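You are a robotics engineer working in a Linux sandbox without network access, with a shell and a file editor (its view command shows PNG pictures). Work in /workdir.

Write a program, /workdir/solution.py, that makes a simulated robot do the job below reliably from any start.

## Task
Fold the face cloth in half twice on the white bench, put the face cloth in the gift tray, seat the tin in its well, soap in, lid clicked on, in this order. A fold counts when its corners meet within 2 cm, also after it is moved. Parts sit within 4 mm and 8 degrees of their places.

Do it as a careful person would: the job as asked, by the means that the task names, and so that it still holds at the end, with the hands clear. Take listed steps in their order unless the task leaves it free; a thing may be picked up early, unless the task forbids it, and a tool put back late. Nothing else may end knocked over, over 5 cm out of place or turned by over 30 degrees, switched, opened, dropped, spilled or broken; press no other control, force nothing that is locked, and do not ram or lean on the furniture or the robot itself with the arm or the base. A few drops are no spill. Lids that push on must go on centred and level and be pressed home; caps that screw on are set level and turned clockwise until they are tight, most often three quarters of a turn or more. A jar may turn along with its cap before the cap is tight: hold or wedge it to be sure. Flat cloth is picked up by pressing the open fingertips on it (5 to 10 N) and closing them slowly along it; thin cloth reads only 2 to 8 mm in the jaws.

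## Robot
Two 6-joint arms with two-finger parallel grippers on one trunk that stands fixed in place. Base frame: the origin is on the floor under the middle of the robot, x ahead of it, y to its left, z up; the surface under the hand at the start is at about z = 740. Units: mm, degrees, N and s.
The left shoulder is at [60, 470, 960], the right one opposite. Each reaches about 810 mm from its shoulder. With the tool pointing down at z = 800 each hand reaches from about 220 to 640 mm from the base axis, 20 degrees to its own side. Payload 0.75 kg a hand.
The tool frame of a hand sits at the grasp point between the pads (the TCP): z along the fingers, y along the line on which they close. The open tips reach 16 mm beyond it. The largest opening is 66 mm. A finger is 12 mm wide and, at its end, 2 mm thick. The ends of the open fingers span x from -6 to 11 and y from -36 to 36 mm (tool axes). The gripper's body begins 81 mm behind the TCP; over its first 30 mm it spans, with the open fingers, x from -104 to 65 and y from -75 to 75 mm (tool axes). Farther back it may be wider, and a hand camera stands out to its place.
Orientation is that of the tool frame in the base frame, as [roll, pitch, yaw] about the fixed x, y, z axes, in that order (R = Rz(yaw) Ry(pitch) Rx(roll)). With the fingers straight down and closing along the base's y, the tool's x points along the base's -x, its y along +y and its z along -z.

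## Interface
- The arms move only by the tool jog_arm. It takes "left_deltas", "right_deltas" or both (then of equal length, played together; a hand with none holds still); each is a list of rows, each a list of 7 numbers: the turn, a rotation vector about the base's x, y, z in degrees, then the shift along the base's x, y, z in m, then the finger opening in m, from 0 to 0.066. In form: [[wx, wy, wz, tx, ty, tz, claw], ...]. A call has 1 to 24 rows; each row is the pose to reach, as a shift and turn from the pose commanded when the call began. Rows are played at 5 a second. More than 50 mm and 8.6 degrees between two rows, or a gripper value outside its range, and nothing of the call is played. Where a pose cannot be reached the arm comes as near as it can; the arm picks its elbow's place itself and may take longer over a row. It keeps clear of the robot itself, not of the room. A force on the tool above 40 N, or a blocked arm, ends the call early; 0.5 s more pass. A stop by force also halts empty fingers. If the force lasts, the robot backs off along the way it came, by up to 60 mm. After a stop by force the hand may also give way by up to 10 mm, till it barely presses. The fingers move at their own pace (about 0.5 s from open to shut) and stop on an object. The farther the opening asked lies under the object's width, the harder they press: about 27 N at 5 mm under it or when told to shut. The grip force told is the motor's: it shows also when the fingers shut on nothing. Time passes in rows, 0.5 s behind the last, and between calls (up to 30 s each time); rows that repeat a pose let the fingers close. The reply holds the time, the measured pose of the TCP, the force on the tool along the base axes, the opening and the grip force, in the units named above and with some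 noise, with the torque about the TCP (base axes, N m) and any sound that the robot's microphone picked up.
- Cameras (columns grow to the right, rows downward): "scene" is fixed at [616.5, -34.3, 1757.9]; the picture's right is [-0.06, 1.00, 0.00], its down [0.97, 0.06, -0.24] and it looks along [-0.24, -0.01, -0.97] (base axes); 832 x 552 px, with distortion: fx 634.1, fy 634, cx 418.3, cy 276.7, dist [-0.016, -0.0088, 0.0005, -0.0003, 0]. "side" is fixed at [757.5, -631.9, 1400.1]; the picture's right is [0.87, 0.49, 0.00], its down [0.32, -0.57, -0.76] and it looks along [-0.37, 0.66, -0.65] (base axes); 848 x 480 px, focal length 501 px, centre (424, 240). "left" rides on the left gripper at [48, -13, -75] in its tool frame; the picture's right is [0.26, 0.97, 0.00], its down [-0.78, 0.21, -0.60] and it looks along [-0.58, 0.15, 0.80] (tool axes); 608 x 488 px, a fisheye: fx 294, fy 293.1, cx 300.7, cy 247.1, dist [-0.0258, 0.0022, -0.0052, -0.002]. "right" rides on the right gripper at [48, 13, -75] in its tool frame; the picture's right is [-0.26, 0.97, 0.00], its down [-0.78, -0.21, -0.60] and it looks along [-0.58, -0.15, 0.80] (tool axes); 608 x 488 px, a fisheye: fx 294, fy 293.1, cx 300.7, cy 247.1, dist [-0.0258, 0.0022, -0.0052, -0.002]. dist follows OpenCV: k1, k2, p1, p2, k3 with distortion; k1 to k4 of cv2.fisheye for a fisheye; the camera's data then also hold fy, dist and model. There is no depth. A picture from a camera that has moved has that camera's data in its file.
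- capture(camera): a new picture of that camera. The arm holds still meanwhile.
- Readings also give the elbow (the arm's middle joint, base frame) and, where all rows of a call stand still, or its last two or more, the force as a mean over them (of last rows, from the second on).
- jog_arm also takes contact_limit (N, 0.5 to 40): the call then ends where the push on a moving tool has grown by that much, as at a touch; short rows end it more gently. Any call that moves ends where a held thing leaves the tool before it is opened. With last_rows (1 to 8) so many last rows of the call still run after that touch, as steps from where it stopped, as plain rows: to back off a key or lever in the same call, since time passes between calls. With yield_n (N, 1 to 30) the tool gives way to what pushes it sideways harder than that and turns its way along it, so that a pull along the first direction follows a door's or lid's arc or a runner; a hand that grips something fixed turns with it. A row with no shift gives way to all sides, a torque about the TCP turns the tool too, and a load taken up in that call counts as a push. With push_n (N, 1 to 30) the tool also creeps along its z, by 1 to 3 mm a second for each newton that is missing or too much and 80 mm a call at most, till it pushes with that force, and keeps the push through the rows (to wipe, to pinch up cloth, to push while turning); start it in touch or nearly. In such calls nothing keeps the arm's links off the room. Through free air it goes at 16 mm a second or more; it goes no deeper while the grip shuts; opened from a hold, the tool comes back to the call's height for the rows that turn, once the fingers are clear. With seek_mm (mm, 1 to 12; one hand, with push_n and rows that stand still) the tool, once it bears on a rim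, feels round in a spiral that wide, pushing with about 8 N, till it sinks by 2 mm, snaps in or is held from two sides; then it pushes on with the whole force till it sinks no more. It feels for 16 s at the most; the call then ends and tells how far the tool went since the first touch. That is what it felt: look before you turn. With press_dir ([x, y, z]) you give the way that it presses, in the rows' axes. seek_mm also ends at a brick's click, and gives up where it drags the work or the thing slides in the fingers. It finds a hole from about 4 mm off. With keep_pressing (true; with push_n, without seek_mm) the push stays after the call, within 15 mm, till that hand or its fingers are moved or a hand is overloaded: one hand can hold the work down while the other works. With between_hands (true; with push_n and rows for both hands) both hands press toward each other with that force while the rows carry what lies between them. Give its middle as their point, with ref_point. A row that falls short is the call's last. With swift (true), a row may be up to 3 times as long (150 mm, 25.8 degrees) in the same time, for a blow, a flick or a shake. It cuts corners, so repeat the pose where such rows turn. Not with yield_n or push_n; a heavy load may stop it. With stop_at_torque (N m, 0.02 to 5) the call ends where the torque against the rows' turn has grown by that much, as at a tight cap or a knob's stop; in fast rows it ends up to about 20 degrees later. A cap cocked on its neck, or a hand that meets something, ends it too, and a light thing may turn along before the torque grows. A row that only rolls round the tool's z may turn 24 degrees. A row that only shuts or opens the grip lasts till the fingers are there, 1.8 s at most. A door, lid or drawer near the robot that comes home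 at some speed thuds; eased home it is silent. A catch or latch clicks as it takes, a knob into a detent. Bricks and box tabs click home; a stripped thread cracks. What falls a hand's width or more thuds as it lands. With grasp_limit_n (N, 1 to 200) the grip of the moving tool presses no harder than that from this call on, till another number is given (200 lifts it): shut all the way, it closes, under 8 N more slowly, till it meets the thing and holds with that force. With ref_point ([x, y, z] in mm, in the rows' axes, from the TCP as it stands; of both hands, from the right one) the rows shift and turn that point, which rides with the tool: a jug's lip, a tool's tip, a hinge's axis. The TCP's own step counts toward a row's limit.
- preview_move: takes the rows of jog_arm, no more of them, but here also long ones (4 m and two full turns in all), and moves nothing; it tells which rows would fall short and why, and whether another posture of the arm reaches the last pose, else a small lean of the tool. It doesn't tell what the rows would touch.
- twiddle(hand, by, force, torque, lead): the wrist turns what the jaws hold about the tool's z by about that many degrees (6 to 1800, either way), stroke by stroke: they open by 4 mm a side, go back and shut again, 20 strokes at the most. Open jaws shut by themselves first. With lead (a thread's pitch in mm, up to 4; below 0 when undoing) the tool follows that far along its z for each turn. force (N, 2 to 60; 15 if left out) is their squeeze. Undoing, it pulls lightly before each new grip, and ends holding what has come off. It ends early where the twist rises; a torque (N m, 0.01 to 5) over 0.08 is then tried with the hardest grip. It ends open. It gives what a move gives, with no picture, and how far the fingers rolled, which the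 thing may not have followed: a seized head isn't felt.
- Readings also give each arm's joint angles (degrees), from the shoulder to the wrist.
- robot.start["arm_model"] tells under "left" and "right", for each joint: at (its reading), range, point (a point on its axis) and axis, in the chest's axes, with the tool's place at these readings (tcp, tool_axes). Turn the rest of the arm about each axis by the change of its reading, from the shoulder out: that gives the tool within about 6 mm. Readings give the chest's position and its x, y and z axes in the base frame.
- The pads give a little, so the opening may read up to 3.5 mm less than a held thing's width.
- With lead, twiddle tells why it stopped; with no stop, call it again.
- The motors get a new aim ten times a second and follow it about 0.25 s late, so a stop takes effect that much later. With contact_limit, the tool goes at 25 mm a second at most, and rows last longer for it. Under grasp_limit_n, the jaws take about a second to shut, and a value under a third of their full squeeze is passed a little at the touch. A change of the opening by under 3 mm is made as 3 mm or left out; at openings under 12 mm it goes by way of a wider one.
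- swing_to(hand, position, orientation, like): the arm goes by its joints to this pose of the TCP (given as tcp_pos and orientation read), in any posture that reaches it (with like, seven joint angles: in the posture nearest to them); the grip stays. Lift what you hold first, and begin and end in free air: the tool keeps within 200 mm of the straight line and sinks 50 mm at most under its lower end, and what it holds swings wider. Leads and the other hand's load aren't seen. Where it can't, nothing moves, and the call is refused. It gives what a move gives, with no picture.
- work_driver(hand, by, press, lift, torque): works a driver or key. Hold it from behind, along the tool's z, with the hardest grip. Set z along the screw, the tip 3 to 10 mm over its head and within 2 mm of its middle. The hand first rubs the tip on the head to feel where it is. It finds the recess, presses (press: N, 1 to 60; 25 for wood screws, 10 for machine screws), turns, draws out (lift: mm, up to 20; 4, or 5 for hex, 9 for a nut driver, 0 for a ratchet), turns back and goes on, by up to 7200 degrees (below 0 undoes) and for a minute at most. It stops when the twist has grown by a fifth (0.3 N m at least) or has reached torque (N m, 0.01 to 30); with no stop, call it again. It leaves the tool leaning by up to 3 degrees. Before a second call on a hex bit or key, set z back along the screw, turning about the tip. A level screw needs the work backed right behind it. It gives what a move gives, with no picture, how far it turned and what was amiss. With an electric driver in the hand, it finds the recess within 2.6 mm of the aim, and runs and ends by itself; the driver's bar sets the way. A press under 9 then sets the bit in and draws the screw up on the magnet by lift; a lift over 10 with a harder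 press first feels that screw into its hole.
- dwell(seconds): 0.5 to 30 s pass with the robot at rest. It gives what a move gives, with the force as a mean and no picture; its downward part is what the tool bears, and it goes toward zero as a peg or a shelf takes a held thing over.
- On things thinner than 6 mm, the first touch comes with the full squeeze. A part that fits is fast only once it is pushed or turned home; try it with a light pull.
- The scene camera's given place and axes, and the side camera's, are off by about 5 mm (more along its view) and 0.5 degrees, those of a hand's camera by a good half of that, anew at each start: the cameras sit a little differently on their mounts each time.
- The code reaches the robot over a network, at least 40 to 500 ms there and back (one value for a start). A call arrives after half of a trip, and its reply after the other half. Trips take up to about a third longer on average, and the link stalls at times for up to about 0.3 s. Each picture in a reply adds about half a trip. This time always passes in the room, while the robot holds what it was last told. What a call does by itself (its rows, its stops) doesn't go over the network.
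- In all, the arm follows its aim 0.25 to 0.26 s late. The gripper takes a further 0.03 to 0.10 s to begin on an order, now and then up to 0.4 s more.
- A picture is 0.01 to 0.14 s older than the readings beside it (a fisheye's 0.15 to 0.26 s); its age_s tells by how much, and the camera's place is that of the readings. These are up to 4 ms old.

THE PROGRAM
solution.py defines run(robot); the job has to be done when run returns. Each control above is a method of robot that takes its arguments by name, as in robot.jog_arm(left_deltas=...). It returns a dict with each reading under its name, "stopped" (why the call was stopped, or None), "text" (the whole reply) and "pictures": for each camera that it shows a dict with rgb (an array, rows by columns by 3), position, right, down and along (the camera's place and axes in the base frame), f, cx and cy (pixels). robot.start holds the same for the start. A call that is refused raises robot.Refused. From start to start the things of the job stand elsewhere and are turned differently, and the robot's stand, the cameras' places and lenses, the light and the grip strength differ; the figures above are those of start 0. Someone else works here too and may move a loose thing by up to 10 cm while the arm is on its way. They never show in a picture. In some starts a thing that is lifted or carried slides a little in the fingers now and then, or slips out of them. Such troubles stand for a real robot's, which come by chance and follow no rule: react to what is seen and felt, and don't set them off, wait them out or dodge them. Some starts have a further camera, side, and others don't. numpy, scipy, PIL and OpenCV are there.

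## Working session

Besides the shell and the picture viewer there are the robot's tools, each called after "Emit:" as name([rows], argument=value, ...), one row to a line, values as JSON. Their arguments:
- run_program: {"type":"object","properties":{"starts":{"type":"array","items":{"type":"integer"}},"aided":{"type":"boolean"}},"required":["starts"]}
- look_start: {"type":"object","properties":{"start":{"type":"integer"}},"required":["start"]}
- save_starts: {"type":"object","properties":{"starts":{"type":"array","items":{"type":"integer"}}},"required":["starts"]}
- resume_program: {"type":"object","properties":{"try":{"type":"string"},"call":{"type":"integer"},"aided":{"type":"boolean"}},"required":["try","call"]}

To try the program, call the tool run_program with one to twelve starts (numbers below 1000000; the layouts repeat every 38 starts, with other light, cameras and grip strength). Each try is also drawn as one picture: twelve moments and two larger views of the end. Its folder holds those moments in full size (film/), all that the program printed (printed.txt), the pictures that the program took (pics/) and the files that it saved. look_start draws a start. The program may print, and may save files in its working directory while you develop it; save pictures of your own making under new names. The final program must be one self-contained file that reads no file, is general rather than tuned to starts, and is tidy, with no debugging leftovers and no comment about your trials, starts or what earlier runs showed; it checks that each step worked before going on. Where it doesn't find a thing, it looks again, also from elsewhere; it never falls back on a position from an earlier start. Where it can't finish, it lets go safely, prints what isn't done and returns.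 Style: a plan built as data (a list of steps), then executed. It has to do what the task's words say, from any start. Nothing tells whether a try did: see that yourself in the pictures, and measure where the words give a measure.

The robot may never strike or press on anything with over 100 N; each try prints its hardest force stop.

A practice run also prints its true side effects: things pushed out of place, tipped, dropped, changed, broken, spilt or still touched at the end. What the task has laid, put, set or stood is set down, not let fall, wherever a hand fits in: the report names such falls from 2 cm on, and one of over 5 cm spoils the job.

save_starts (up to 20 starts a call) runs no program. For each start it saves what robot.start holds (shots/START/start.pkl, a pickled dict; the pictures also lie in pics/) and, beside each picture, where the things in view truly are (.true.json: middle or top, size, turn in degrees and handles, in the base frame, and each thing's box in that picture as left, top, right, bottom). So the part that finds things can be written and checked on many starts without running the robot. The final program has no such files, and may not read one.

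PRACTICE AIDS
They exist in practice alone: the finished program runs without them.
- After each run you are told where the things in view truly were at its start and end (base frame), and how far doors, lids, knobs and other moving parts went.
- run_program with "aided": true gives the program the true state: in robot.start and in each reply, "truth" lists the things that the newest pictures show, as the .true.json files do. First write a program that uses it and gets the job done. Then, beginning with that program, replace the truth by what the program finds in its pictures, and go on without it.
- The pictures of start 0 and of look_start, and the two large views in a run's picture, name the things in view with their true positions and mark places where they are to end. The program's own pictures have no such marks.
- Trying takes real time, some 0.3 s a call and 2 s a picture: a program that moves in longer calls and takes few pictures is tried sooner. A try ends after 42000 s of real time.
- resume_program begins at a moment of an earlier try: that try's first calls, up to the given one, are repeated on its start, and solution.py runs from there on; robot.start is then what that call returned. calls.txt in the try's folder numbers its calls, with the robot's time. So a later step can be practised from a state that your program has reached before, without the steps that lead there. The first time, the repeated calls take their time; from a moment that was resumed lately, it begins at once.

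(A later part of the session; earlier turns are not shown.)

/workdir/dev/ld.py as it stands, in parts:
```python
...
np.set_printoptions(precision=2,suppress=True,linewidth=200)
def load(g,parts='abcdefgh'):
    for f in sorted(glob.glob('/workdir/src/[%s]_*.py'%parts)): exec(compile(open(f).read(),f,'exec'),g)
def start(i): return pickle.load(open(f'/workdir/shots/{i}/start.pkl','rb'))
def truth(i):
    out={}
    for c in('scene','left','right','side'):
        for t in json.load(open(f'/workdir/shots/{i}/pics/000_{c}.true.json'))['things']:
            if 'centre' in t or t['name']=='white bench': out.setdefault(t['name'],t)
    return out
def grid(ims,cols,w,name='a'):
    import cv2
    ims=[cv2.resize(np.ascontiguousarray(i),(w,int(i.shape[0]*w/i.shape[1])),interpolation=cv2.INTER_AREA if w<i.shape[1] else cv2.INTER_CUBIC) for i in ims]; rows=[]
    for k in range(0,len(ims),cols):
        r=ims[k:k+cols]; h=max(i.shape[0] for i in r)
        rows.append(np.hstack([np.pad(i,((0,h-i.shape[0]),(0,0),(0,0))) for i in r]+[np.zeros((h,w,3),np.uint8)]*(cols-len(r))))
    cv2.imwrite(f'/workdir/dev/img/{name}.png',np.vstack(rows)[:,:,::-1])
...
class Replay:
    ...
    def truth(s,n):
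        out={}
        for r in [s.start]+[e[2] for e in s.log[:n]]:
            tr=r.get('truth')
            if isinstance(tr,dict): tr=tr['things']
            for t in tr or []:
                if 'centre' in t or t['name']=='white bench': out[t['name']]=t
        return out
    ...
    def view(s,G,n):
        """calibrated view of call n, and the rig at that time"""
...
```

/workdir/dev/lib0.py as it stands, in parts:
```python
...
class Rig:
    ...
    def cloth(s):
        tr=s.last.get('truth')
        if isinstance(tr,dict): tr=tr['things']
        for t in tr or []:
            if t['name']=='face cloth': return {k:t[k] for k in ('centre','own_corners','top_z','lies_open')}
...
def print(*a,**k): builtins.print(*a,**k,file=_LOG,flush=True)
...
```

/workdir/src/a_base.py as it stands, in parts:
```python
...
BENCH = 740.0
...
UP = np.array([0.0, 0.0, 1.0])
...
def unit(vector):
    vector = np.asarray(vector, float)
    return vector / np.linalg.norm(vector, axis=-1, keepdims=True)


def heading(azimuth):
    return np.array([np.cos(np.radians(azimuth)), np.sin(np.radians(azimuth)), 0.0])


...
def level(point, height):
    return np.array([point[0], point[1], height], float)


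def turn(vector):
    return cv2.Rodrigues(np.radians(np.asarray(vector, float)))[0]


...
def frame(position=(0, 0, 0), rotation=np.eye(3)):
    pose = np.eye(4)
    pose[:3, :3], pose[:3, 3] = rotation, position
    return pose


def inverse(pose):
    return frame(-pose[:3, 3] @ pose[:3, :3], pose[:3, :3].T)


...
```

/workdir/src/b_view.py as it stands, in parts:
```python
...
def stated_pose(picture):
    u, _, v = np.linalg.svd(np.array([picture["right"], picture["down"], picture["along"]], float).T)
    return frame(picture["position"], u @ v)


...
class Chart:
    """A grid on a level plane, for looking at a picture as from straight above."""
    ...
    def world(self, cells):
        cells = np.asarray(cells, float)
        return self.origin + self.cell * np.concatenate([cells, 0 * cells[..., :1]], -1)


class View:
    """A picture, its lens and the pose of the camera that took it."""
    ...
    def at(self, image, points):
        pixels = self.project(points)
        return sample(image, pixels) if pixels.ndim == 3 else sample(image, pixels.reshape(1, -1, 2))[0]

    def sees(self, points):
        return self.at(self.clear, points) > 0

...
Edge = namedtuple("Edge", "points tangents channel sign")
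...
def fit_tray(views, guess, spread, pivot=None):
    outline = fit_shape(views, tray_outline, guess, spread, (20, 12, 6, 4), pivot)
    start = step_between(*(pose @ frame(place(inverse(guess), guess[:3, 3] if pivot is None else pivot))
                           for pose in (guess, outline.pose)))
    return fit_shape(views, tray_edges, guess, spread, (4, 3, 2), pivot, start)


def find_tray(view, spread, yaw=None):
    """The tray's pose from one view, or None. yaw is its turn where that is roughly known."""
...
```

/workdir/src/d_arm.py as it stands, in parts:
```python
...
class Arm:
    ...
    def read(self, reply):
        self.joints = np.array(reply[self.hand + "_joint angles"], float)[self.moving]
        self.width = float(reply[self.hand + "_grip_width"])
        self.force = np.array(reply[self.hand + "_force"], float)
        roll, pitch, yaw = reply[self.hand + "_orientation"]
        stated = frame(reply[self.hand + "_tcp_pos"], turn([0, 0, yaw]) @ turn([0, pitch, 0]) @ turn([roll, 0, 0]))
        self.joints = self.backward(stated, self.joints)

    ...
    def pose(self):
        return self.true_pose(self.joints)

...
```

```bash
cd /workdir; cat dev/lib0.py dev/f1.py dev/e4.py dev/x1.py dev/x2.py dev/t9.py; cat shots/0/pics/000_scene.true.json | head -c 5000; ls runs; nproc; free -g
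```

```text
import numpy as np, cv2, pickle, time, json
from scipy.spatial.transform import Rotation as Rot, Slerp
np.set_printoptions(precision=1,suppress=True,linewidth=200)
SH={'left':np.array([60,470,960.]),'right':np.array([60,-470,960.])}
def down(yaw=0,tilt=0,az=None):
    """tool down; yaw about z; tilt leans the fingertips toward azimuth az (default: yaw)"""
    R=Rot.from_euler('z',yaw,degrees=True)*Rot.from_euler('xyz',[180,0,180],degrees=True)
    a=np.radians(yaw if az is None else az)
    return Rot.from_rotvec(np.radians(tilt)*np.array([np.sin(a),-np.cos(a),0]))*R
class Rig:
    def __init__(s,robot):
        s.r=robot; s.last=robot.start; s.grip={h:robot.start[h+'_grip_width'] for h in SH}; s.n=0; s.log=[]
    def pos(s,h): return np.array(s.last[h+'_tcp_pos'],float)
    def rot(s,h): return Rot.from_euler('xyz',s.last[h+'_orientation'],degrees=True)
    def call(s,name,**k):
        t=time.time(); r=getattr(s.r,name)(**k); s.n+=1
        if 'time' in r: s.last=r
        s.log.append((name,k,r)); s.dt=time.time()-t
        return r
    def show(s,h,tag=''):
        r=s.last
        print(s.n,tag,'t',r['time'],h,r[h+'_tcp_pos'],r[h+'_orientation'],'F',r[h+'_force'],'g',r[h+'_grip_width'],r[h+'_finger_force'],r['stopped'],'%.1fs'%s.dt,list(r.get('pictures',{})))
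    def path(s,paths,step=40,ang=7,hold=0,**k):
        """paths: hand -> list of (pos,rot,grip) waypoints, from the measured pose"""
        n=len(next(iter(paths.values())))
        cur={h:(s.pos(h),s.rot(h),s.grip[h]) for h in paths}; org=dict(cur); rows={h:[] for h in paths}
        for i in range(n):
            tg={h:(np.array(paths[h][i][0],float) if paths[h][i][0] is not None else cur[h][0],paths[h][i][1] if paths[h][i][1] is not None else cur[h][1],paths[h][i][2] if paths[h][i][2] is not None else cur[h][2]) for h in paths}
            m=int(np.ceil(max([1e-6]+[max(np.linalg.norm(tg[h][0]-cur[h][0])/step,np.degrees((tg[h][1]*cur[h][1].inv()).magnitude())/ang) for h in paths])))
            for h in paths:
                dr=(tg[h][1]*cur[h][1].inv()).as_rotvec()
                for j in range(1,m+1):
                    u=j/m; rows[h].append((cur[h][0]+u*(tg[h][0]-cur[h][0]),Rot.from_rotvec(u*dr)*cur[h][1],cur[h][2]+u*(tg[h][2]-cur[h][2])))
            cur=tg
        for h in paths: rows[h]+= [rows[h][-1]]*hold
        N=len(next(iter(rows.values())))
        for a in range(0,N,24):
            kw={}
            for h in paths:
                kw[h+'_deltas']=[[*map(float,(R*org[h][1].inv()).as_rotvec(degrees=True)),*map(float,(p-org[h][0])/1000),float(np.clip(g,0,66)/1000)] for p,R,g in rows[h][a:a+24]]
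                org[h]=rows[h][a:a+24][-1]; s.grip[h]=org[h][2]
            r=s.call('jog_arm',**kw,**k)
            if r['stopped']: break
        return r
    def go(s,h,p=None,R=None,g=None,**k): return s.path({h:[(p,R,g)]},**k)
    def cap(s,c):
        r=s.call('capture',camera=c); return r['pictures'][c]
    def cloth(s):
        tr=s.last.get('truth')
        if isinstance(tr,dict): tr=tr['things']
        for t in tr or []:
            if t['name']=='face cloth': return {k:t[k] for k in ('centre','own_corners','top_z','lies_open')}
    def save(s): pickle.dump(s.log,open('log.pkl','wb'))
import builtins
_LOG=open('out.txt','w')
def print(*a,**k): builtins.print(*a,**k,file=_LOG,flush=True)
say=builtins.print
def unit(v): v=np.asarray(v,float); return v/np.linalg.norm(v)
def azim(d): return np.degrees(np.arctan2(d[1],d[0]))
def dirv(a): return np.array([np.cos(np.radians(a)),np.sin(np.radians(a)),0])
Z=np.array([0,0,1.])
def reach(h,p,R): return np.linalg.norm(p-200*R.apply([0,0,1])-SH[h])
def tiptcp(p,R): return p-16*R.apply([0,0,1])
def thing(g,name,key='centre'):
    for t in g.last['truth']:
        if t['name']==name and key in t: return t
def ordered(c):
    """near-left, near-right, far-right, far-left"""
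    c=np.array(c,float); a=np.degrees(np.arctan2(*(c-c.mean(0))[:,[1,0]].T))
    return np.array([int(np.argmin(np.abs((a-t+180)%360-180))) for t in (135,-135,-45,45)])
def hand_rot(h,az,p,pitch=0,least=10):
    s=1 if h=='left' else -1
    for t in range(least,46):
        R=Rot.from_rotvec(np.radians(pitch)*dirv(az-90))*down(az-90*s,t)
        if reach(h,tiptcp(p,R),R)<=580: break
    return R,t
def fold1(g):
    c=np.array(g.cloth()['own_corners']); o=ordered(c); c=c[o]
    bench=thing(g,'white bench','top')['top']; xe=bench[0]-395; yr=bench[1]-625
    e=unit(c[0]-c[1]); d=np.array([e[1],-e[0],0]); az=azim(d)
    op,out,ins=40,10,20
    P={'left':c[0]-e*ins+d*(op/2-out),'right':c[1]+e*ins+d*(op/2-out)}
    R={}
    for h in P:
        P[h][2]=740; R[h],t=hand_rot(h,az,P[h]); print(h,'tilt',t)
    T={h:tiptcp(P[h],R[h]) for h in P}
    g.path({h:[(T[h]+Z*120,R[h],op),(T[h]+Z*40,R[h],op)] for h in P},hold=2)
    g.path({h:[(T[h]+Z*18,R[h],op)] for h in P},hold=2)
    for h in P:
        g.show(h,'above'); print(T[h])
        g.go(h,T[h]-Z*12,R[h],step=5,contact_limit=4); g.show(h,'touch')
    rows=[[0,0,0,0,0,0,op/1000]]*3+[[0,0,0,0,0,0,x] for x in np.linspace(op/1000,0,4)[1:]]
    for h in P:
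        g.call('jog_arm',**{h+'_deltas':rows},push_n=6,press_dir=[0,0,-1]); g.grip[h]=0; g.show(h,'pinch')
    g.path({h:[(g.pos(h)+Z*45,None,None)] for h in P},step=15)
    for h in P: g.show(h,'lift')
    say('grip',g.last['left_grip_width'],g.last['right_grip_width'])
    yl=max(min(0,bench[1]-175),yr+315); xf=xe+185
    sep=302-2*ins-6; yc=yl-151
    def pose(ctr,az,pitch=0):
        out={}
        for h,s in (('left',1),('right',-1)):
            p=ctr+dirv(az+90)*s*sep/2; Rr,t=hand_rot(h,az,p,pitch); out[h]=(tiptcp(p,Rr),Rr,None)
        return out
    def run(ws,**k): g.path({h:[w[h] for w in ws] for h in P},**k)
    x0=(P['left'][0]+P['right'][0])/2
    run([pose(np.array([max(xe-10,min(x0,xf-290)),yc,770.]),0),pose(np.array([xf-226,yc,865.]),0)],step=20)
    for h in P: g.show(h,'drag')
    g.cap('scene')
    c=np.array(g.cloth()['own_corners'])[o]; e=unit(c[3]-c[2]); d=np.array([e[1],-e[0],0]); az=azim(d); far=(c[2]+c[3])/2
    mid=far-d*160; mid[2]=740
    way=lambda a:pose(mid-d*122*np.cos(np.radians(a))+Z*(14+108*np.sin(np.radians(a))),az)
    run([way(a) for a in (90,110,130,150)],step=22)
    run([way(a) for a in (165,180)],step=15,hold=1); run([way(180)],hold=1)
    for h in P: g.show(h,'down'); print(way(180)[h][0])
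    g.path({h:[(None,None,26)] for h in P},hold=1)
    g.path({h:[(g.pos(h)+Z*30+d*5,None,None),(g.pos(h)+Z*110,None,None)] for h in P},step=25)
    g.cap('scene'); c=np.array(g.cloth()['own_corners'])[o]; say(c.tolist(),g.cloth()['top_z'],'left',c[0]-c[3],'right',c[1]-c[2])
    return o
def fold2(g,o,op,out,gx,pitch,hh):
    H='right'
    g.go('left',[330,250,950],down(-30))
    g.cap('scene'); c=np.array(g.cloth()['own_corners'])[o]
    rc=(c[1]+c[2])/2; lc=(c[0]+c[3])/2; d=unit((lc-rc)*[1,1,0]); az=azim(d); f=dirv(az-90)
    ex=min(c[1]@d,c[2]@d); p=rc-f*gx; p+=d*(ex-p@d+op/2-out); p[2]=756
    R=down(az-90)
    g.go(H,p+Z*60,R,op); g.go(H,p+Z*28,R); g.go(H,p+Z*25,R); g.show(H,'above2')
    g.go(H,p-Z*12,R,step=5,contact_limit=4); g.show(H,'touch'); g.cap(H)
    rows=[[0,0,0,0,0,0,op/1000]]*3+[[0,0,0,0,0,0,x] for x in np.linspace(op/1000,0,4)[1:]]
    g.call('jog_arm',right_deltas=rows,push_n=6,press_dir=[0,0,-1]); g.grip[H]=0; g.show(H,'pinch')
    g.go(H,g.pos(H)+Z*35,step=15); g.show(H,'lift'); g.cap(H); g.cap('side'); print(g.cloth()); say('grip2',g.last['right_grip_width'])
    c=np.array(g.cloth()['own_corners'])[o]; lc=(c[0]+c[3])/2
    dep=op-out; rad=(302-dep*2+5)/2
    mid=lc-f*gx-d*(rad+dep); mid[2]=740
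    def way(a):
        q=mid-d*rad*np.cos(np.radians(a))+Z*(20+hh*np.sin(np.radians(a)))
        for t in range(0,40):
            Rr=down(az-90,-pitch*np.clip((a-30)/120,0,1),az)*Rot.from_euler('y',-t,degrees=True)
            Rr=Rot.from_rotvec(np.radians(pitch*np.clip((a-30)/120,0,1))*-dirv(az-90))*down(az-90,t)
            if reach(H,tiptcp(q,Rr),Rr)<585: break
        return tiptcp(q,Rr),Rr,None
    g.path({H:[way(a) for a in (30,50,70,90)]},step=22); g.show(H,'top'); g.cap('side'); g.cap(H); print(g.cloth())
    g.path({H:[way(a) for a in (110,130,150)]},step=22); g.show(H,'over'); g.cap('side'); print(g.cloth())
    g.path({H:[way(a) for a in (165,180)]},step=15,hold=1); g.path({H:[way(180)]},hold=1); g.show(H,'down'); print(way(180)[0]); g.cap('side'); g.cap(H); print(g.cloth())
    g.go(H,g=30,hold=1)
    g.path({H:[(g.pos(H)+Z*30+d*5,None,None),(g.pos(H)+Z*110-d*60,down(0),None)]},step=25)
    g.cap(H); g.go(H,[300,-350,950]); g.cap('side'); g.cap('scene'); c=np.array(g.cloth()['own_corners'])[o]; say('fold2',c.tolist(),g.cloth()['top_z'],'spread',max(np.linalg.norm(a-b) for a in c for b in c).round())
def freeair(g):
    rng=np.random.default_rng(0); H='left'
    tr=np.array(thing(g,'gift tray')['centre']); cmd=g.pos(H); cR=g.rot(H)
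    def mv(p,R,hold=0):
        nonlocal cmd,cR
        m=int(np.ceil(max(1e-3,np.linalg.norm(p-cmd)/40,np.degrees((R*cR.inv()).magnitude())/7)))
        rv=(R*cR.inv()).as_rotvec(degrees=True)
        rows=[[*map(float,rv*j/m),*map(float,(p-cmd)*j/m/1000),0.066] for j in list(range(1,m+1))+[m]*hold]
        g.call('jog_arm',left_deltas=rows); cmd=p.copy(); cR=R
    for k in range(14):
        p=np.array([tr[0]-60,tr[1]-60,860.])+rng.uniform(-1,1,3)*[50,60,50]; R=down(rng.uniform(-70,10),rng.uniform(0,15))
        mv(p,R); mv(p,R,1); g.cap(H)
        if k%2==0:
            v=unit(rng.normal(size=3))
            for s in (2,2,2,4,4,-2,-2,-4,-4,-4,-4): mv(cmd+v*s,R)
            g.cap(H)
def run(robot):
    g=Rig(robot); key=int(g.cloth()['centre'][0])
    try:
        if key in (535,547): return freeair(g)
        o=fold1(g); print('CALLS',g.n)
        fold2(g,o,*{528:(44,10,65,0,105),502:(44,10,45,25,105),516:(62,10,60,25,95),569:(44,10,65,25,80)}[key])
    finally: g.save()
def experiment(job):
    rig=job.rig; calibrate(job); T=SPY.truth; t=T['gift tray']
    print('tray',job.tray[:2,3]-t['centre'][:2],round(wrapped(azimuth_of(job.tray[:3,0])-t['yaw']),1),'t',SPY.time)
    for h,a in rig.arms.items(): print(h,a.offsets,a.shift,step_between(a.stated_mount,a.mount))
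    for name in ('soap tin','round soap','soap tin lid'):
        c=np.array(T[name]['centre'])
        for pose in (job.aim('left',c,110,0,5),tool_pose(c+UP*45,-55,20)):
            rig.follow({'left':[pose]},hold=1); e=[step_between(pose,rig.left.pose)]
            for k in range(3): rig.follow({'left':[pose]},hold=1); e.append(step_between(pose,rig.left.pose))
            note(name,np.array(e)); rig.look('left')
        rig.follow({'left':[moved(pose,UP*60)]})
    job.park()
def experiment(job):
    rig=job.rig; a=rig.left; rng=np.random.default_rng(int(SPY.start['left_tcp_pos'][0])); job.park(['right'])
    rig.follow({'left':[tool_pose(np.array([560,130,850.]),-45,22)]},hold=1); D=[]
    for k in range(2):
        rig.follow({'left':[moved(a.pose,np.array([20,20,20.])*(1-2*k))]}); q=a.joints
        for t in (.5,.5,1,2,4): a.read(SPY.dwell(seconds=t)); note('dwell',t,(a.joints-q)*100); 
    W=np.array([.2,.55,.42,.08,.08,.12])
    base=a.pose
    for k in range(60):
        goal=nudged(base,np.r_[rng.normal(size=3)*1.5,rng.normal(size=3)*.2]); q0=a.joints; q=a.backward(goal,q0); sc=rng.uniform(.6,1.3); n=1+k%2
        lead=np.clip(12*(q-q0),-W*sc,W*sc); p0=a.forward(q0)[0]
        g=[step_between(p0,a.forward(x)[0]) for x in [q+lead]*n+[q]]
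        rig.jog({'left':[[*map(float,x[3:]),*map(float,x[:3]/1000),.066] for x in g]}); q1=a.joints
        if k%4<2: a.read(SPY.dwell(seconds=.5))
        D.append((n,sc,q-q0,lead,q1-q0,a.joints-q1,step_between(goal,a.pose)))
    SPY.extra['D']=D
from ld import *
load(globals())
NM={'soap tin':TIN,'round soap':SOAP,'soap tin lid':LID}; RES={}
for run in sorted(glob.glob('runs/007_*')):
    R=Replay(run[5:]); cs=R.captures('left')[3:]
    if not cs: continue
    tt=R.truth(3)['gift tray']; W=R.d['tray']@inverse(frame(level(tt['centre'],740),turn(UP*tt['yaw'])))
    for k,(name,part) in enumerate(NM.items()):
        vs=[R.view(globals(),n)[0] for n in cs[2*k:2*k+2]]; t=R.truth(cs[2*k+1])[name]; c=place(W,t['centre']); o=[]
        for v in vs:
            t0=time.time(); f=find_part(v,part,level(c,745+part.height),60)
            o.append('None' if not f else '%s t%4.1f s%.2f'%((place(f.pose,(0,0,-part.height/2))-c).round(1),tilt_of(f.pose),f.support))
        for j,(e,pe) in enumerate(posed_edges(v,part.edges,f.pose)[:3]):
            fo,n,g=v.match(pe,3); RES.setdefault((name,j),[]).append(np.median(((fo-v.project(pe.points))*n).sum(1)[g])*np.linalg.norm(f.pose[:3,3]-v.pose[:3,3])/294)
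        if k!=2: print(run[9:],part.name,t['tilt'],*o,sep=' | ')
print(time.time()-t0)
for k,v in RES.items(): print(k,np.array(v))
{"time_s": 0.0, "things": [{"name": "face cloth", "centre": [528.0, -172.0, 743.0], "corners": [[333.0, -66.0, 743.0], [420.0, -355.0, 743.0], [712.0, -274.0, 743.0], [626.0, 15.0, 743.0]], "top_z": 745.0, "own_corners": [[333.0, -66.0, 743.0], [420.0, -355.0, 743.0], [712.0, -274.0, 743.0], [626.0, 15.0, 743.0]], "lies_open": 1.0, "box": [236, 250, 457, 480]}, {"name": "white bench", "top": [680.0, 190.0, 740.0], "size": [1250.0, 790.0], "yaw": -90.0}, {"name": "gift tray", "top": [572.0, 247.0, 745.0], "size": [215.0, 210.0], "yaw": -95.0}, {"name": "gift tray", "centre": [569.0, 210.0, 754.0], "size": [302.0, 222.0, 28.0], "yaw": -95.0, "tilt": 0, "foot_top_z": [740.0, 768.0], "box": [477, 317, 687, 493]}, {"name": "soap tin", "centre": [330.0, 313.0, 760.0], "size": [52.0, 52.0, 28.0], "yaw": -129.0, "tilt": 0, "foot_top_z": [746.0, 774.0], "box": [629, 240, 666, 275]}, {"name": "round soap", "centre": [366.0, 205.0, 758.0], "size": [44.0, 44.0, 24.0], "yaw": 90.0, "tilt": 0, "foot_top_z": [746.0, 770.0], "box": [565, 261, 595, 291]}, {"name": "soap tin lid", "centre": [318.0, 130.0, 752.0], "size": [58.0, 56.0, 13.0], "yaw": -172.0, "tilt": 10, "foot_top_z": [739.0, 764.0], "box": [516, 229, 551, 263]}, {"name": "tin board", "centre": [366.0, 205.0, 743.0], "size": [270.0, 85.0, 6.0], "yaw": -90.0, "tilt": 0, "foot_top_z": [740.0, 746.0], "box": [496, 249, 661, 308]}, {"name": "folded yellow t-shirt", "centre": [504.0, 556.0, 775.0], "size": [286.0, 372.0, 20.0], "yaw": -89.0, "tilt": 0, "foot_top_z": [766.0, 785.0], "box": [712, 258, 839, 493]}]}003_start0
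004_start0
004_start11
004_start4
005_start0
005_start21
005_start37
006_start0
006_start11
006_start2
006_start3
006_start4
006_start5
007_start0
007_start14
007_start21
007_start3
007_start31
007_start36
007_start37
007_start5
007_start8
007_start9
008_start0
008_start21
008_start37
2
               total        used        free      shared  buff/cache   available
Mem:               3           0           3           0           0           3
Swap:              0           0           0
```

View /workdir/start0/pics/000_scene.png

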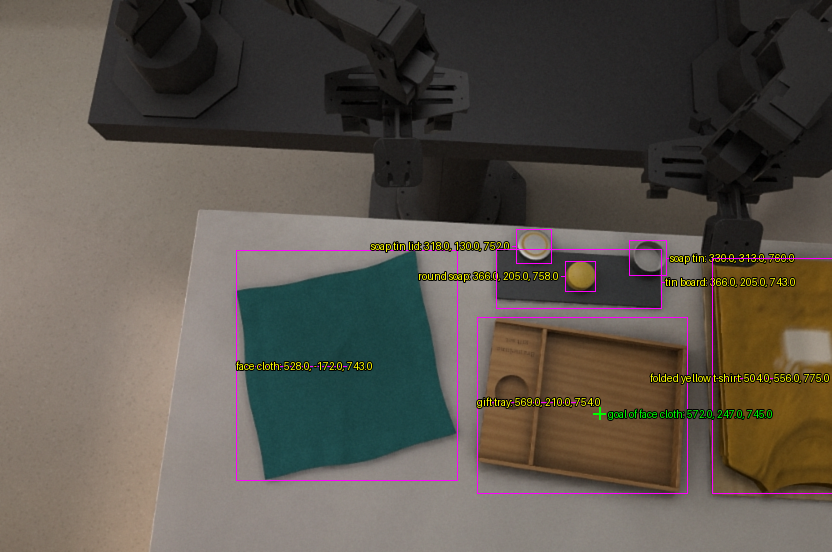

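```bash
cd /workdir
cat > src/cc_cloth.py <<'EOF'


# ---------------------------------------------------------------- the cloth and the bench

def cloth_outline(view, height=3.0):
    """Points round the largest teal patch, anticlockwise and about 1 mm apart, or None."""
    chart = Chart(BENCH + height, 1.0)
    teal, green = (view.at(image * view.clear, chart.points) for image in (view.teal, view.green))
    if np.sum(teal > 0.2) < 3000:
        return None
    patch = (teal > 0.8 * np.median(teal[teal > 0.2])) | (green > 0.5 * np.median(green[teal > 0.2]))
    patch = cv2.morphologyEx(patch.astype(np.uint8), cv2.MORPH_OPEN, np.ones((3, 3)))
    contour = max(cv2.findContours(patch, cv2.RETR_EXTERNAL, cv2.CHAIN_APPROX_NONE)[0], key=cv2.contourArea)
    return chart.world(contour[::-1, 0]) if cv2.contourArea(contour) > 3000 else None


def outline_edge(outline, stride=8):
    tangents = unit(np.roll(outline, -4, 0) - np.roll(outline, 4, 0) + 1e-9)
    return Edge(outline[::stride], tangents[::stride], "green", -1)


def area_of(outline):
    return cv2.contourArea(outline[:, :2].astype(np.float32))


def corners_of(outline, azimuth=None):
    """The near left, near right, far right and far left corner of an outline that is about square to the azimuth."""
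    if azimuth is None:
        azimuth = (cv2.minAreaRect(outline[:, :2].astype(np.float32))[2] + 45) % 90 - 45
    corners = []
    for diagonal in (135, -135, -45, 45):
        index = np.argmax(outline @ heading(azimuth + diagonal))
        sides = [cv2.fitLine(outline[(index + way * np.arange(8, 40)) % len(outline), :2].astype(np.float32),
                             cv2.DIST_HUBER, 0, 0.01, 0.01).ravel() for way in (-1, 1)]
        normals = np.array([[-side[1], side[0]] for side in sides], float)
        crossing = np.linalg.lstsq(normals, [normal @ side[2:] for normal, side in zip(normals, sides)], rcond=None)[0]
        sharp = np.linalg.norm(crossing - outline[index, :2]) < 10
        corners.append(level(crossing, outline[index, 2]) if sharp else outline[index])
    return np.array(corners)


def bench_edges(view, inside):
    """The x of the bench's near edge and the y of its right edge, given points that lie on the bench."""
    chart = Chart(BENCH, 2.0)
    tone = cv2.GaussianBlur(view.at(view.tone, chart.points), (0, 0), 1.0)
    bare = (np.abs(view.at(view.warm, chart.points)) < 0.06) & (view.at(view.light, chart.points) > 0.6)
    found = []
    for axis in (0, 1):
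        places = np.moveaxis(chart.points[..., axis], 1 - axis, 0)[:, 0]
        step = np.linalg.norm(np.roll(tone, 2, 1 - axis) - np.roll(tone, -2, 1 - axis), axis=2)
        edge = (step > 0.025) & np.roll(bare, -5, 1 - axis) & ~np.roll(bare, 5, 1 - axis)
        length = edge.sum(axis) * chart.cell * (places < inside[:, axis].min() + 5) * (places > places[8])
        found.append(places[np.argmax(length)] if length.max() > 200 else inside[:, axis].min())
    return found


def clutter(view):
    """Points of the bench plane that are covered by something other than the cloth."""
    chart = Chart(BENCH, 3.0)
    light, yellow, teal = (view.at(image, chart.points) for image in (view.light, view.yellow, view.teal))
    near_cloth = cv2.dilate((teal > 0.1).astype(np.uint8), np.ones((7, 7))) > 0
    covered = ((light < 0.58) | (yellow > 0.08)) & ~near_cloth & view.sees(chart.points)
    return chart.points[cv2.morphologyEx(covered.astype(np.uint8), cv2.MORPH_OPEN, np.ones((2, 2))) > 0]
EOF
git mv 2>/dev/null; mv src/d_arm.py src/e_arm.py.tmp; mv src/e_cal.py src/f_cal.py; mv src/e_arm.py.tmp src/e_arm.py; mv src/cc_cloth.py src/d_cloth.py
sed -i "s/parts='abcdefgh'/parts='a-y'/" dev/ld.py
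cat > dev/t12.py <<'EOF'
from ld import *
load(globals())
for i in range(38):
    s=start(i); T=truth(i); p=s['pictures']['scene']; v=View(p,stated_pose(p))
    t=T['gift tray']; tray=frame(level(t['centre'],740),turn(UP*t['yaw']))
    r=find_tray(v,[15,15,8,.5,.5,5]); f=fit_tray([v],tray,[5,5,8,.5,.5,.5],v.pose[:3,3]); v.pose=tray@inverse(f.pose)@v.pose
    t0=time.time(); o=cloth_outline(v); c=corners_of(o); tc=np.array(T['face cloth']['own_corners']); e=[(k-tc[np.argmin(np.linalg.norm(tc-k,axis=1))])[:2] for k in c]
    b=T['white bench']['top']; be=bench_edges(v,o); cl=clutter(v); cl=cl[(cl[:,0]>b[0]-385)&(cl[:,0]<b[0]-150)&(cl[:,1]>-200)]
    print(i,np.array(e).round().ravel().astype(int),int(area_of(o)**.5),'bench',int(b[0]-395),int(b[1]-625),(np.array(be)-[b[0]-395,b[1]-625]).round(),'obst',int(cl[:,1].min()),'left',c[[0,3],1].round(), 'near',c[[0,1],0].round())
print(time.time()-t0)
EOF
python3 dev/t12.py
```

```text
0 [ 0 -2  1 -2  3 -1  1  0] 298 bench 285 -435 [-7. -3.] obst 67 left [-68.  15.] near [333. 421.]
1 [-2  0 -2  0 -2 -2 -1 -2] 298 bench 235 -485 [-9. 74.] obst 22 left [-124.  -43.] near [307. 394.]
2 [ 0 -1  1 -1  2  1  1  1] 298 bench 285 -335 [ -1. 111.] obst 157 left [ 72. 120.] near [354. 407.]
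3 [ -3   1 116  24  -4   0  -2  -1] 237 bench 285 -435 [-3. 89.] obst -197 left [-75. -11.] near [355. 546.]
4 [-1 -1 -1  0  0  0 -1 -1] 298 bench 285 -335 [-9. 54.] obst 166 left [28. 27.] near [342. 347.]
5 [ 0 -1  3  0  4  1  3  1] 298 bench 335 -335 [-3. 67.] obst 139 left [40. 40.] near [411. 417.]
6 [-2  2 -4 -1 -2 -3  0 -1] 287 bench 285 -435 [-11.  78.] obst -197 left [-10. -57.] near [382. 341.]
7 [ 0 -1  3 -2  5 -1  3  1] 299 bench 285 -435 [ -9. 105.] obst -74 left [-20. -20.] near [403. 409.]
8 [30 -5  1 -2  4 -1  1  0] 296 bench 285 -435 [-9. 64.] obst -128 left [-70. -59.] near [382. 366.]
9 [  0  -2 130  -8   4   0   2   0] 229 bench 235 -335 [ -5. 110.] obst -197 left [85. 83.] near [299. 430.]
10 [ 1 -1  3 -2  6 -1  4  1] 299 bench 285 -435 [-1. -7.] obst -65 left [-28. -74.] near [409. 369.]
11 [-2  1 -2  1 -2  0 -1 -1] 297 bench 285 -435 [ -1. 114.] obst -119 left [-13. -13.] near [354. 361.]
12 [-1 -1  0 -1  1 -1  0  0] 298 bench 285 -385 [-11.  89.] obst 118 left [ 0. 49.] near [313. 368.]
13 [  8 -17   3  -2   4   0   1   0] 290 bench 235 -335 [-9. 62.] obst -92 left [ -6. 107.] near [258. 354.]
14 [-1 -2  1 -1  0 -1 -1 -1] 297 bench 335 -335 [-7. -3.] obst 136 left [87. 62.] near [423. 405.]
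15 [-6  1 -7 -1 -4 -3 -2 -1] 300 bench 285 -435 [26. 52.] obst 55 left [-77. -67.] near [309. 325.]
16 [-4 -1 -5 -2 -1 -3  0 -1] 300 bench 285 -435 [-11.  37.] obst 55 left [-103.  -42.] near [319. 385.]
17 [ 33 -36   4  -5   5  -2   2  -4] 285 bench 235 -485 [-7. 40.] obst -197 left [-201.  -55.] near [314. 403.]
18 [-2 -1 -2 -1  0 -1  0 -1] 298 bench 335 -335 [-3. 45.] obst 136 left [ 7. 51.] near [342. 392.]
19 [135 -79  -2  -2   0  -2  18 -63] 246 bench 285 -435 [-3. 30.] obst -197 left [-193.  -97.] near [457. 405.]
20 [ 0 -2  3 -1  4  1  2  0] 289 bench 285 -435 [-3.  1.] obst -197 left [15.  6.] near [406. 403.]
21 [-1  0 -1  2 -2  0 -1  0] 297 bench 285 -285 [-3. 95.] obst 202 left [157. 108.] near [370. 327.]
22 [ 1 -2  3  0  4  1  1  0] 298 bench 285 -385 [  3. 126.] obst 73 left [39. 72.] near [344. 382.]
23 [-2  0 -2  1 -2  1 -1 -1] 298 bench 285 -435 [ -9. 122.] obst 67 left [-17.  27.] near [285. 335.]
24 [ -3   1 -21  70  -4  -1  -1   0] 285 bench 285 -385 [-3. 97.] obst -197 left [-48.  63.] near [317. 416.]
25 [ 5  0  0 -1  2  0  0  0] 298 bench 285 -435 [-11.  62.] obst -164 left [-100.   22.] near [347. 470.]
26 [ 0 -1  2 -1  2  0  1  1] 298 bench 285 -335 [-11. 117.] obst -50 left [87. 93.] near [360. 371.]
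27 [-3  0 -3  1 -3 -2 -1 -1] 289 bench 285 -435 [ -3. 149.] obst -92 left [15. 27.] near [302. 321.]
28 [ -3   0 138  47  -1  -2  -1   0] 219 bench 285 -385 [-11.  -9.] obst -197 left [-43.  67.] near [291. 547.]
29 [0 0 2 0 1 0 1 0] 297 bench 285 -435 [-3. 31.] obst 43 left [-116.  -37.] near [307. 393.]
30 [30 -2 -1  0  1 -1  0 -1] 296 bench 235 -285 [ -7. 123.] obst 73 left [136. 163.] near [322. 323.]
31 [   0   -1    1   -2 -147    9    1    0] 236 bench 235 -385 [-11.  93.] obst -62 left [32. -1.] near [293. 266.]
32 [-2  0  0 -1  1  0  1  0] 299 bench 285 -335 [ 1. 55.] obst 136 left [16. 69.] near [301. 360.]
33 [ 0 -1  2 -1  2  0  2  0] 298 bench 285 -335 [-1. 84.] obst -8 left [50. 69.] near [333. 358.]
34 [ 1 -3  3 -1  3  0  1 -1] 297 bench 285 -435 [-7. 60.] obst -197 left [-86. -13.] near [305. 384.]
35 [-4  2 -4  2 -3 -1 -1  0] 298 bench 335 -385 [-1. 32.] obst 103 left [-68.  19.] near [338. 431.]
36 [-2  2 -2  1 -1  0  0  0] 298 bench 285 -435 [ -7. 126.] obst -77 left [-10.  21.] near [356. 395.]
37 [56 -4 -5  1 -4 -2 -2 -2] 293 bench 285 -485 [-3. 79.] obst -197 left [-106.  -97.] near [425. 377.]
0.2876403331756592
```

```bash
cd /workdir; cat > dev/t13.py <<'EOF'
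from ld import *
load(globals())
ims=[]
for i in (1,2,7,15,22,27):
    s=start(i); T=truth(i); p=s['pictures']['scene']; v=View(p,stated_pose(p))
    t=T['gift tray']; tray=frame(level(t['centre'],740),turn(UP*t['yaw']))
    f=fit_tray([v],tray,[5,5,8,.5,.5,.5],v.pose[:3,3]); v.pose=tray@inverse(f.pose)@v.pose
    ch=Chart(BENCH,2.); ims.append(np.clip(v.at(v.tone,ch.points)**2*170,0,255).astype(np.uint8).transpose(1,0,2))
    b=T['white bench']['top']; y=b[1]-625
    print(i,[(v.at(v.warm,[[600,y+d,740]]).round(2)[0],v.at(v.light,[[600,y+d,740]]).round(2)[0]) for d in (-30,-10,10,30)])
grid(ims,3,500)
EOF
python3 dev/t13.py
```

```text
1 [(np.float32(0.03), np.float32(0.79)), (np.float32(0.03), np.float32(0.79)), (np.float32(-0.0), np.float32(1.05)), (np.float32(-0.0), np.float32(1.04))]
2 [(np.float32(0.02), np.float32(0.82)), (np.float32(0.02), np.float32(0.82)), (np.float32(-0.0), np.float32(1.06)), (np.float32(-0.0), np.float32(1.06))]
7 [(np.float32(0.03), np.float32(0.8)), (np.float32(0.04), np.float32(0.76)), (np.float32(-0.0), np.float32(1.09)), (np.float32(-0.0), np.float32(1.08))]
15 [(np.float32(0.01), np.float32(0.71)), (np.float32(0.01), np.float32(0.72)), (np.float32(-0.01), np.float32(1.06)), (np.float32(-0.0), np.float32(1.06))]
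22 [(np.float32(0.04), np.float32(0.69)), (np.float32(0.04), np.float32(0.64)), (np.float32(-0.0), np.float32(1.04)), (np.float32(0.0), np.float32(1.03))]
27 [(np.float32(0.03), np.float32(0.8)), (np.float32(0.04), np.float32(0.78)), (np.float32(-0.01), np.float32(1.09)), (np.float32(-0.01), np.float32(1.08))]
```

View /workdir/dev/img/a.png

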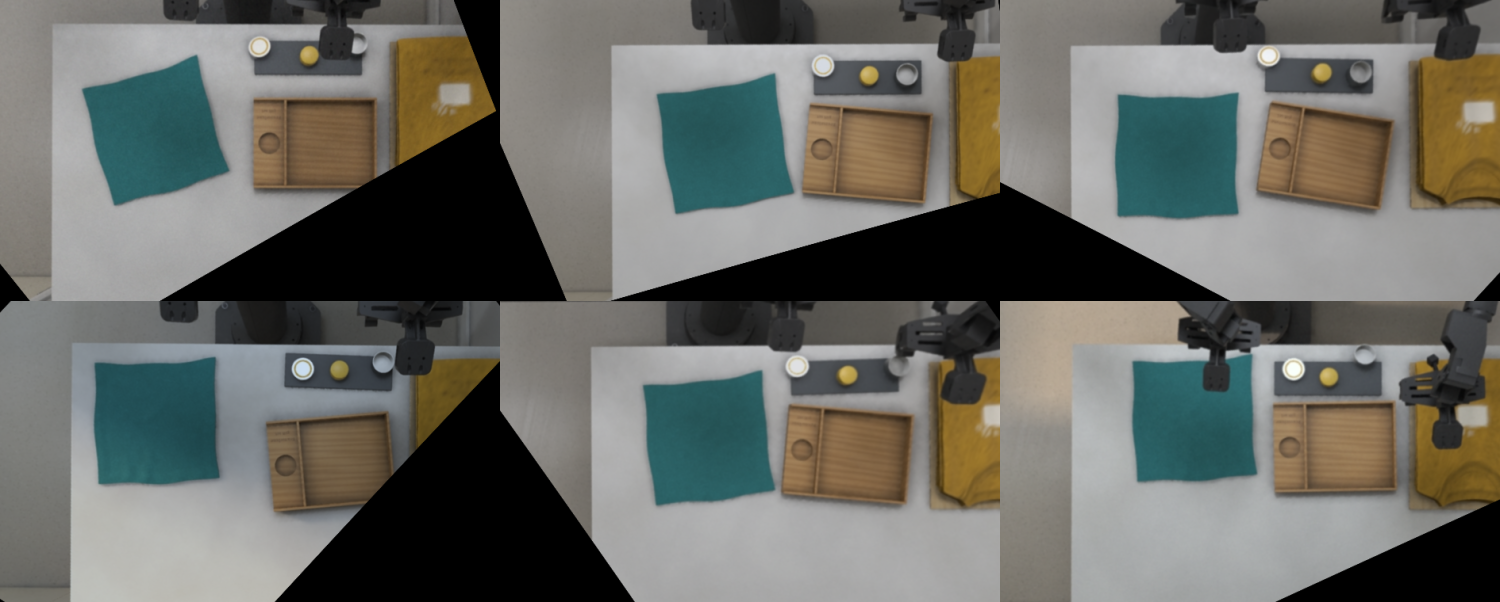

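```bash
cd /workdir; python3 - <<'EOF'
import re
s=open('src/d_cloth.py').read()
a=s.index('def bench_edges'); b=s.index('def clutter')
s=s[:a]+'''def bench_edges(view, inside):
    """The x of the bench's near edge and the y of its right edge, given points that lie on the bench."""
    chart = Chart(BENCH, 2.0)
    light, seen = view.at(view.light, chart.points), view.sees(chart.points)
    found = []
    for axis in (0, 1):
        places = chart.points[0, :, 0] if axis == 0 else chart.points[:, 0, 1]
        before, after = (np.roll(light, shift, 1 - axis) for shift in (1, -1))
        rise = np.clip(after - before - 0.02, 0, 0.15) * np.roll(seen, 5, 1 - axis) * (np.roll(light, -4, 1 - axis) > 0.6)
        length = rise.sum(axis) / 0.15 * chart.cell * (places < inside[:, axis].min() - 3) * (places > places[5])
        found.append(places[np.argmax(length)] if length.max() > 100 else inside[:, axis].min())
    return found


'''+s[b:]
open('src/d_cloth.py','w').write(s)
EOF
python3 dev/t12.py | sed 's/.*bench//; s/obst.*//' | tr '\n' ' '
```

```text
 285 -435 [-3. -7.]   235 -485 [-5. -5.]   285 -335 [-3. -5.]   285 -435 [-7. -5.]   285 -335 [-5. -5.]   335 -335 [-5. -5.]   285 -435 [-7. -7.]   285 -435 [-3. -7.]   285 -435 [-3. -5.]   235 -335 [-5. -5.]   285 -435 [-3. -5.]   285 -435 [-5. -3.]   285 -385 [-5. -7.]   235 -335 [-3. -5.]   335 -335 [-5. 97.]   285 -435 [-7. -7.]   285 -435 [-7. -7.]   235 -485 [-9. -9.]   335 -335 [-5. -5.]   285 -435 [-5. -7.]   285 -435 [-3. -5.]   285 -285 [-5. -3.]   285 -385 [-3. -5.]   285 -435 [-5. -3.]   285 -385 [-7. -3.]   285 -435 [-5. -5.]   285 -335 [-5. -5.]   285 -435 [-5. -5.]   285 -385 [-5. -5.]   285 -435 [-3. -5.]   235 -285 [-5. -7.]   235 -385 [-5. -5.]   285 -335 [-3. -5.]   285 -335 [-3. -5.]   285 -435 [-3. -5.]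   335 -385 [-5. -3.]   285 -435 [-5. -3.]   285 -485 [-7. -5.]  0.23053622245788574 
```

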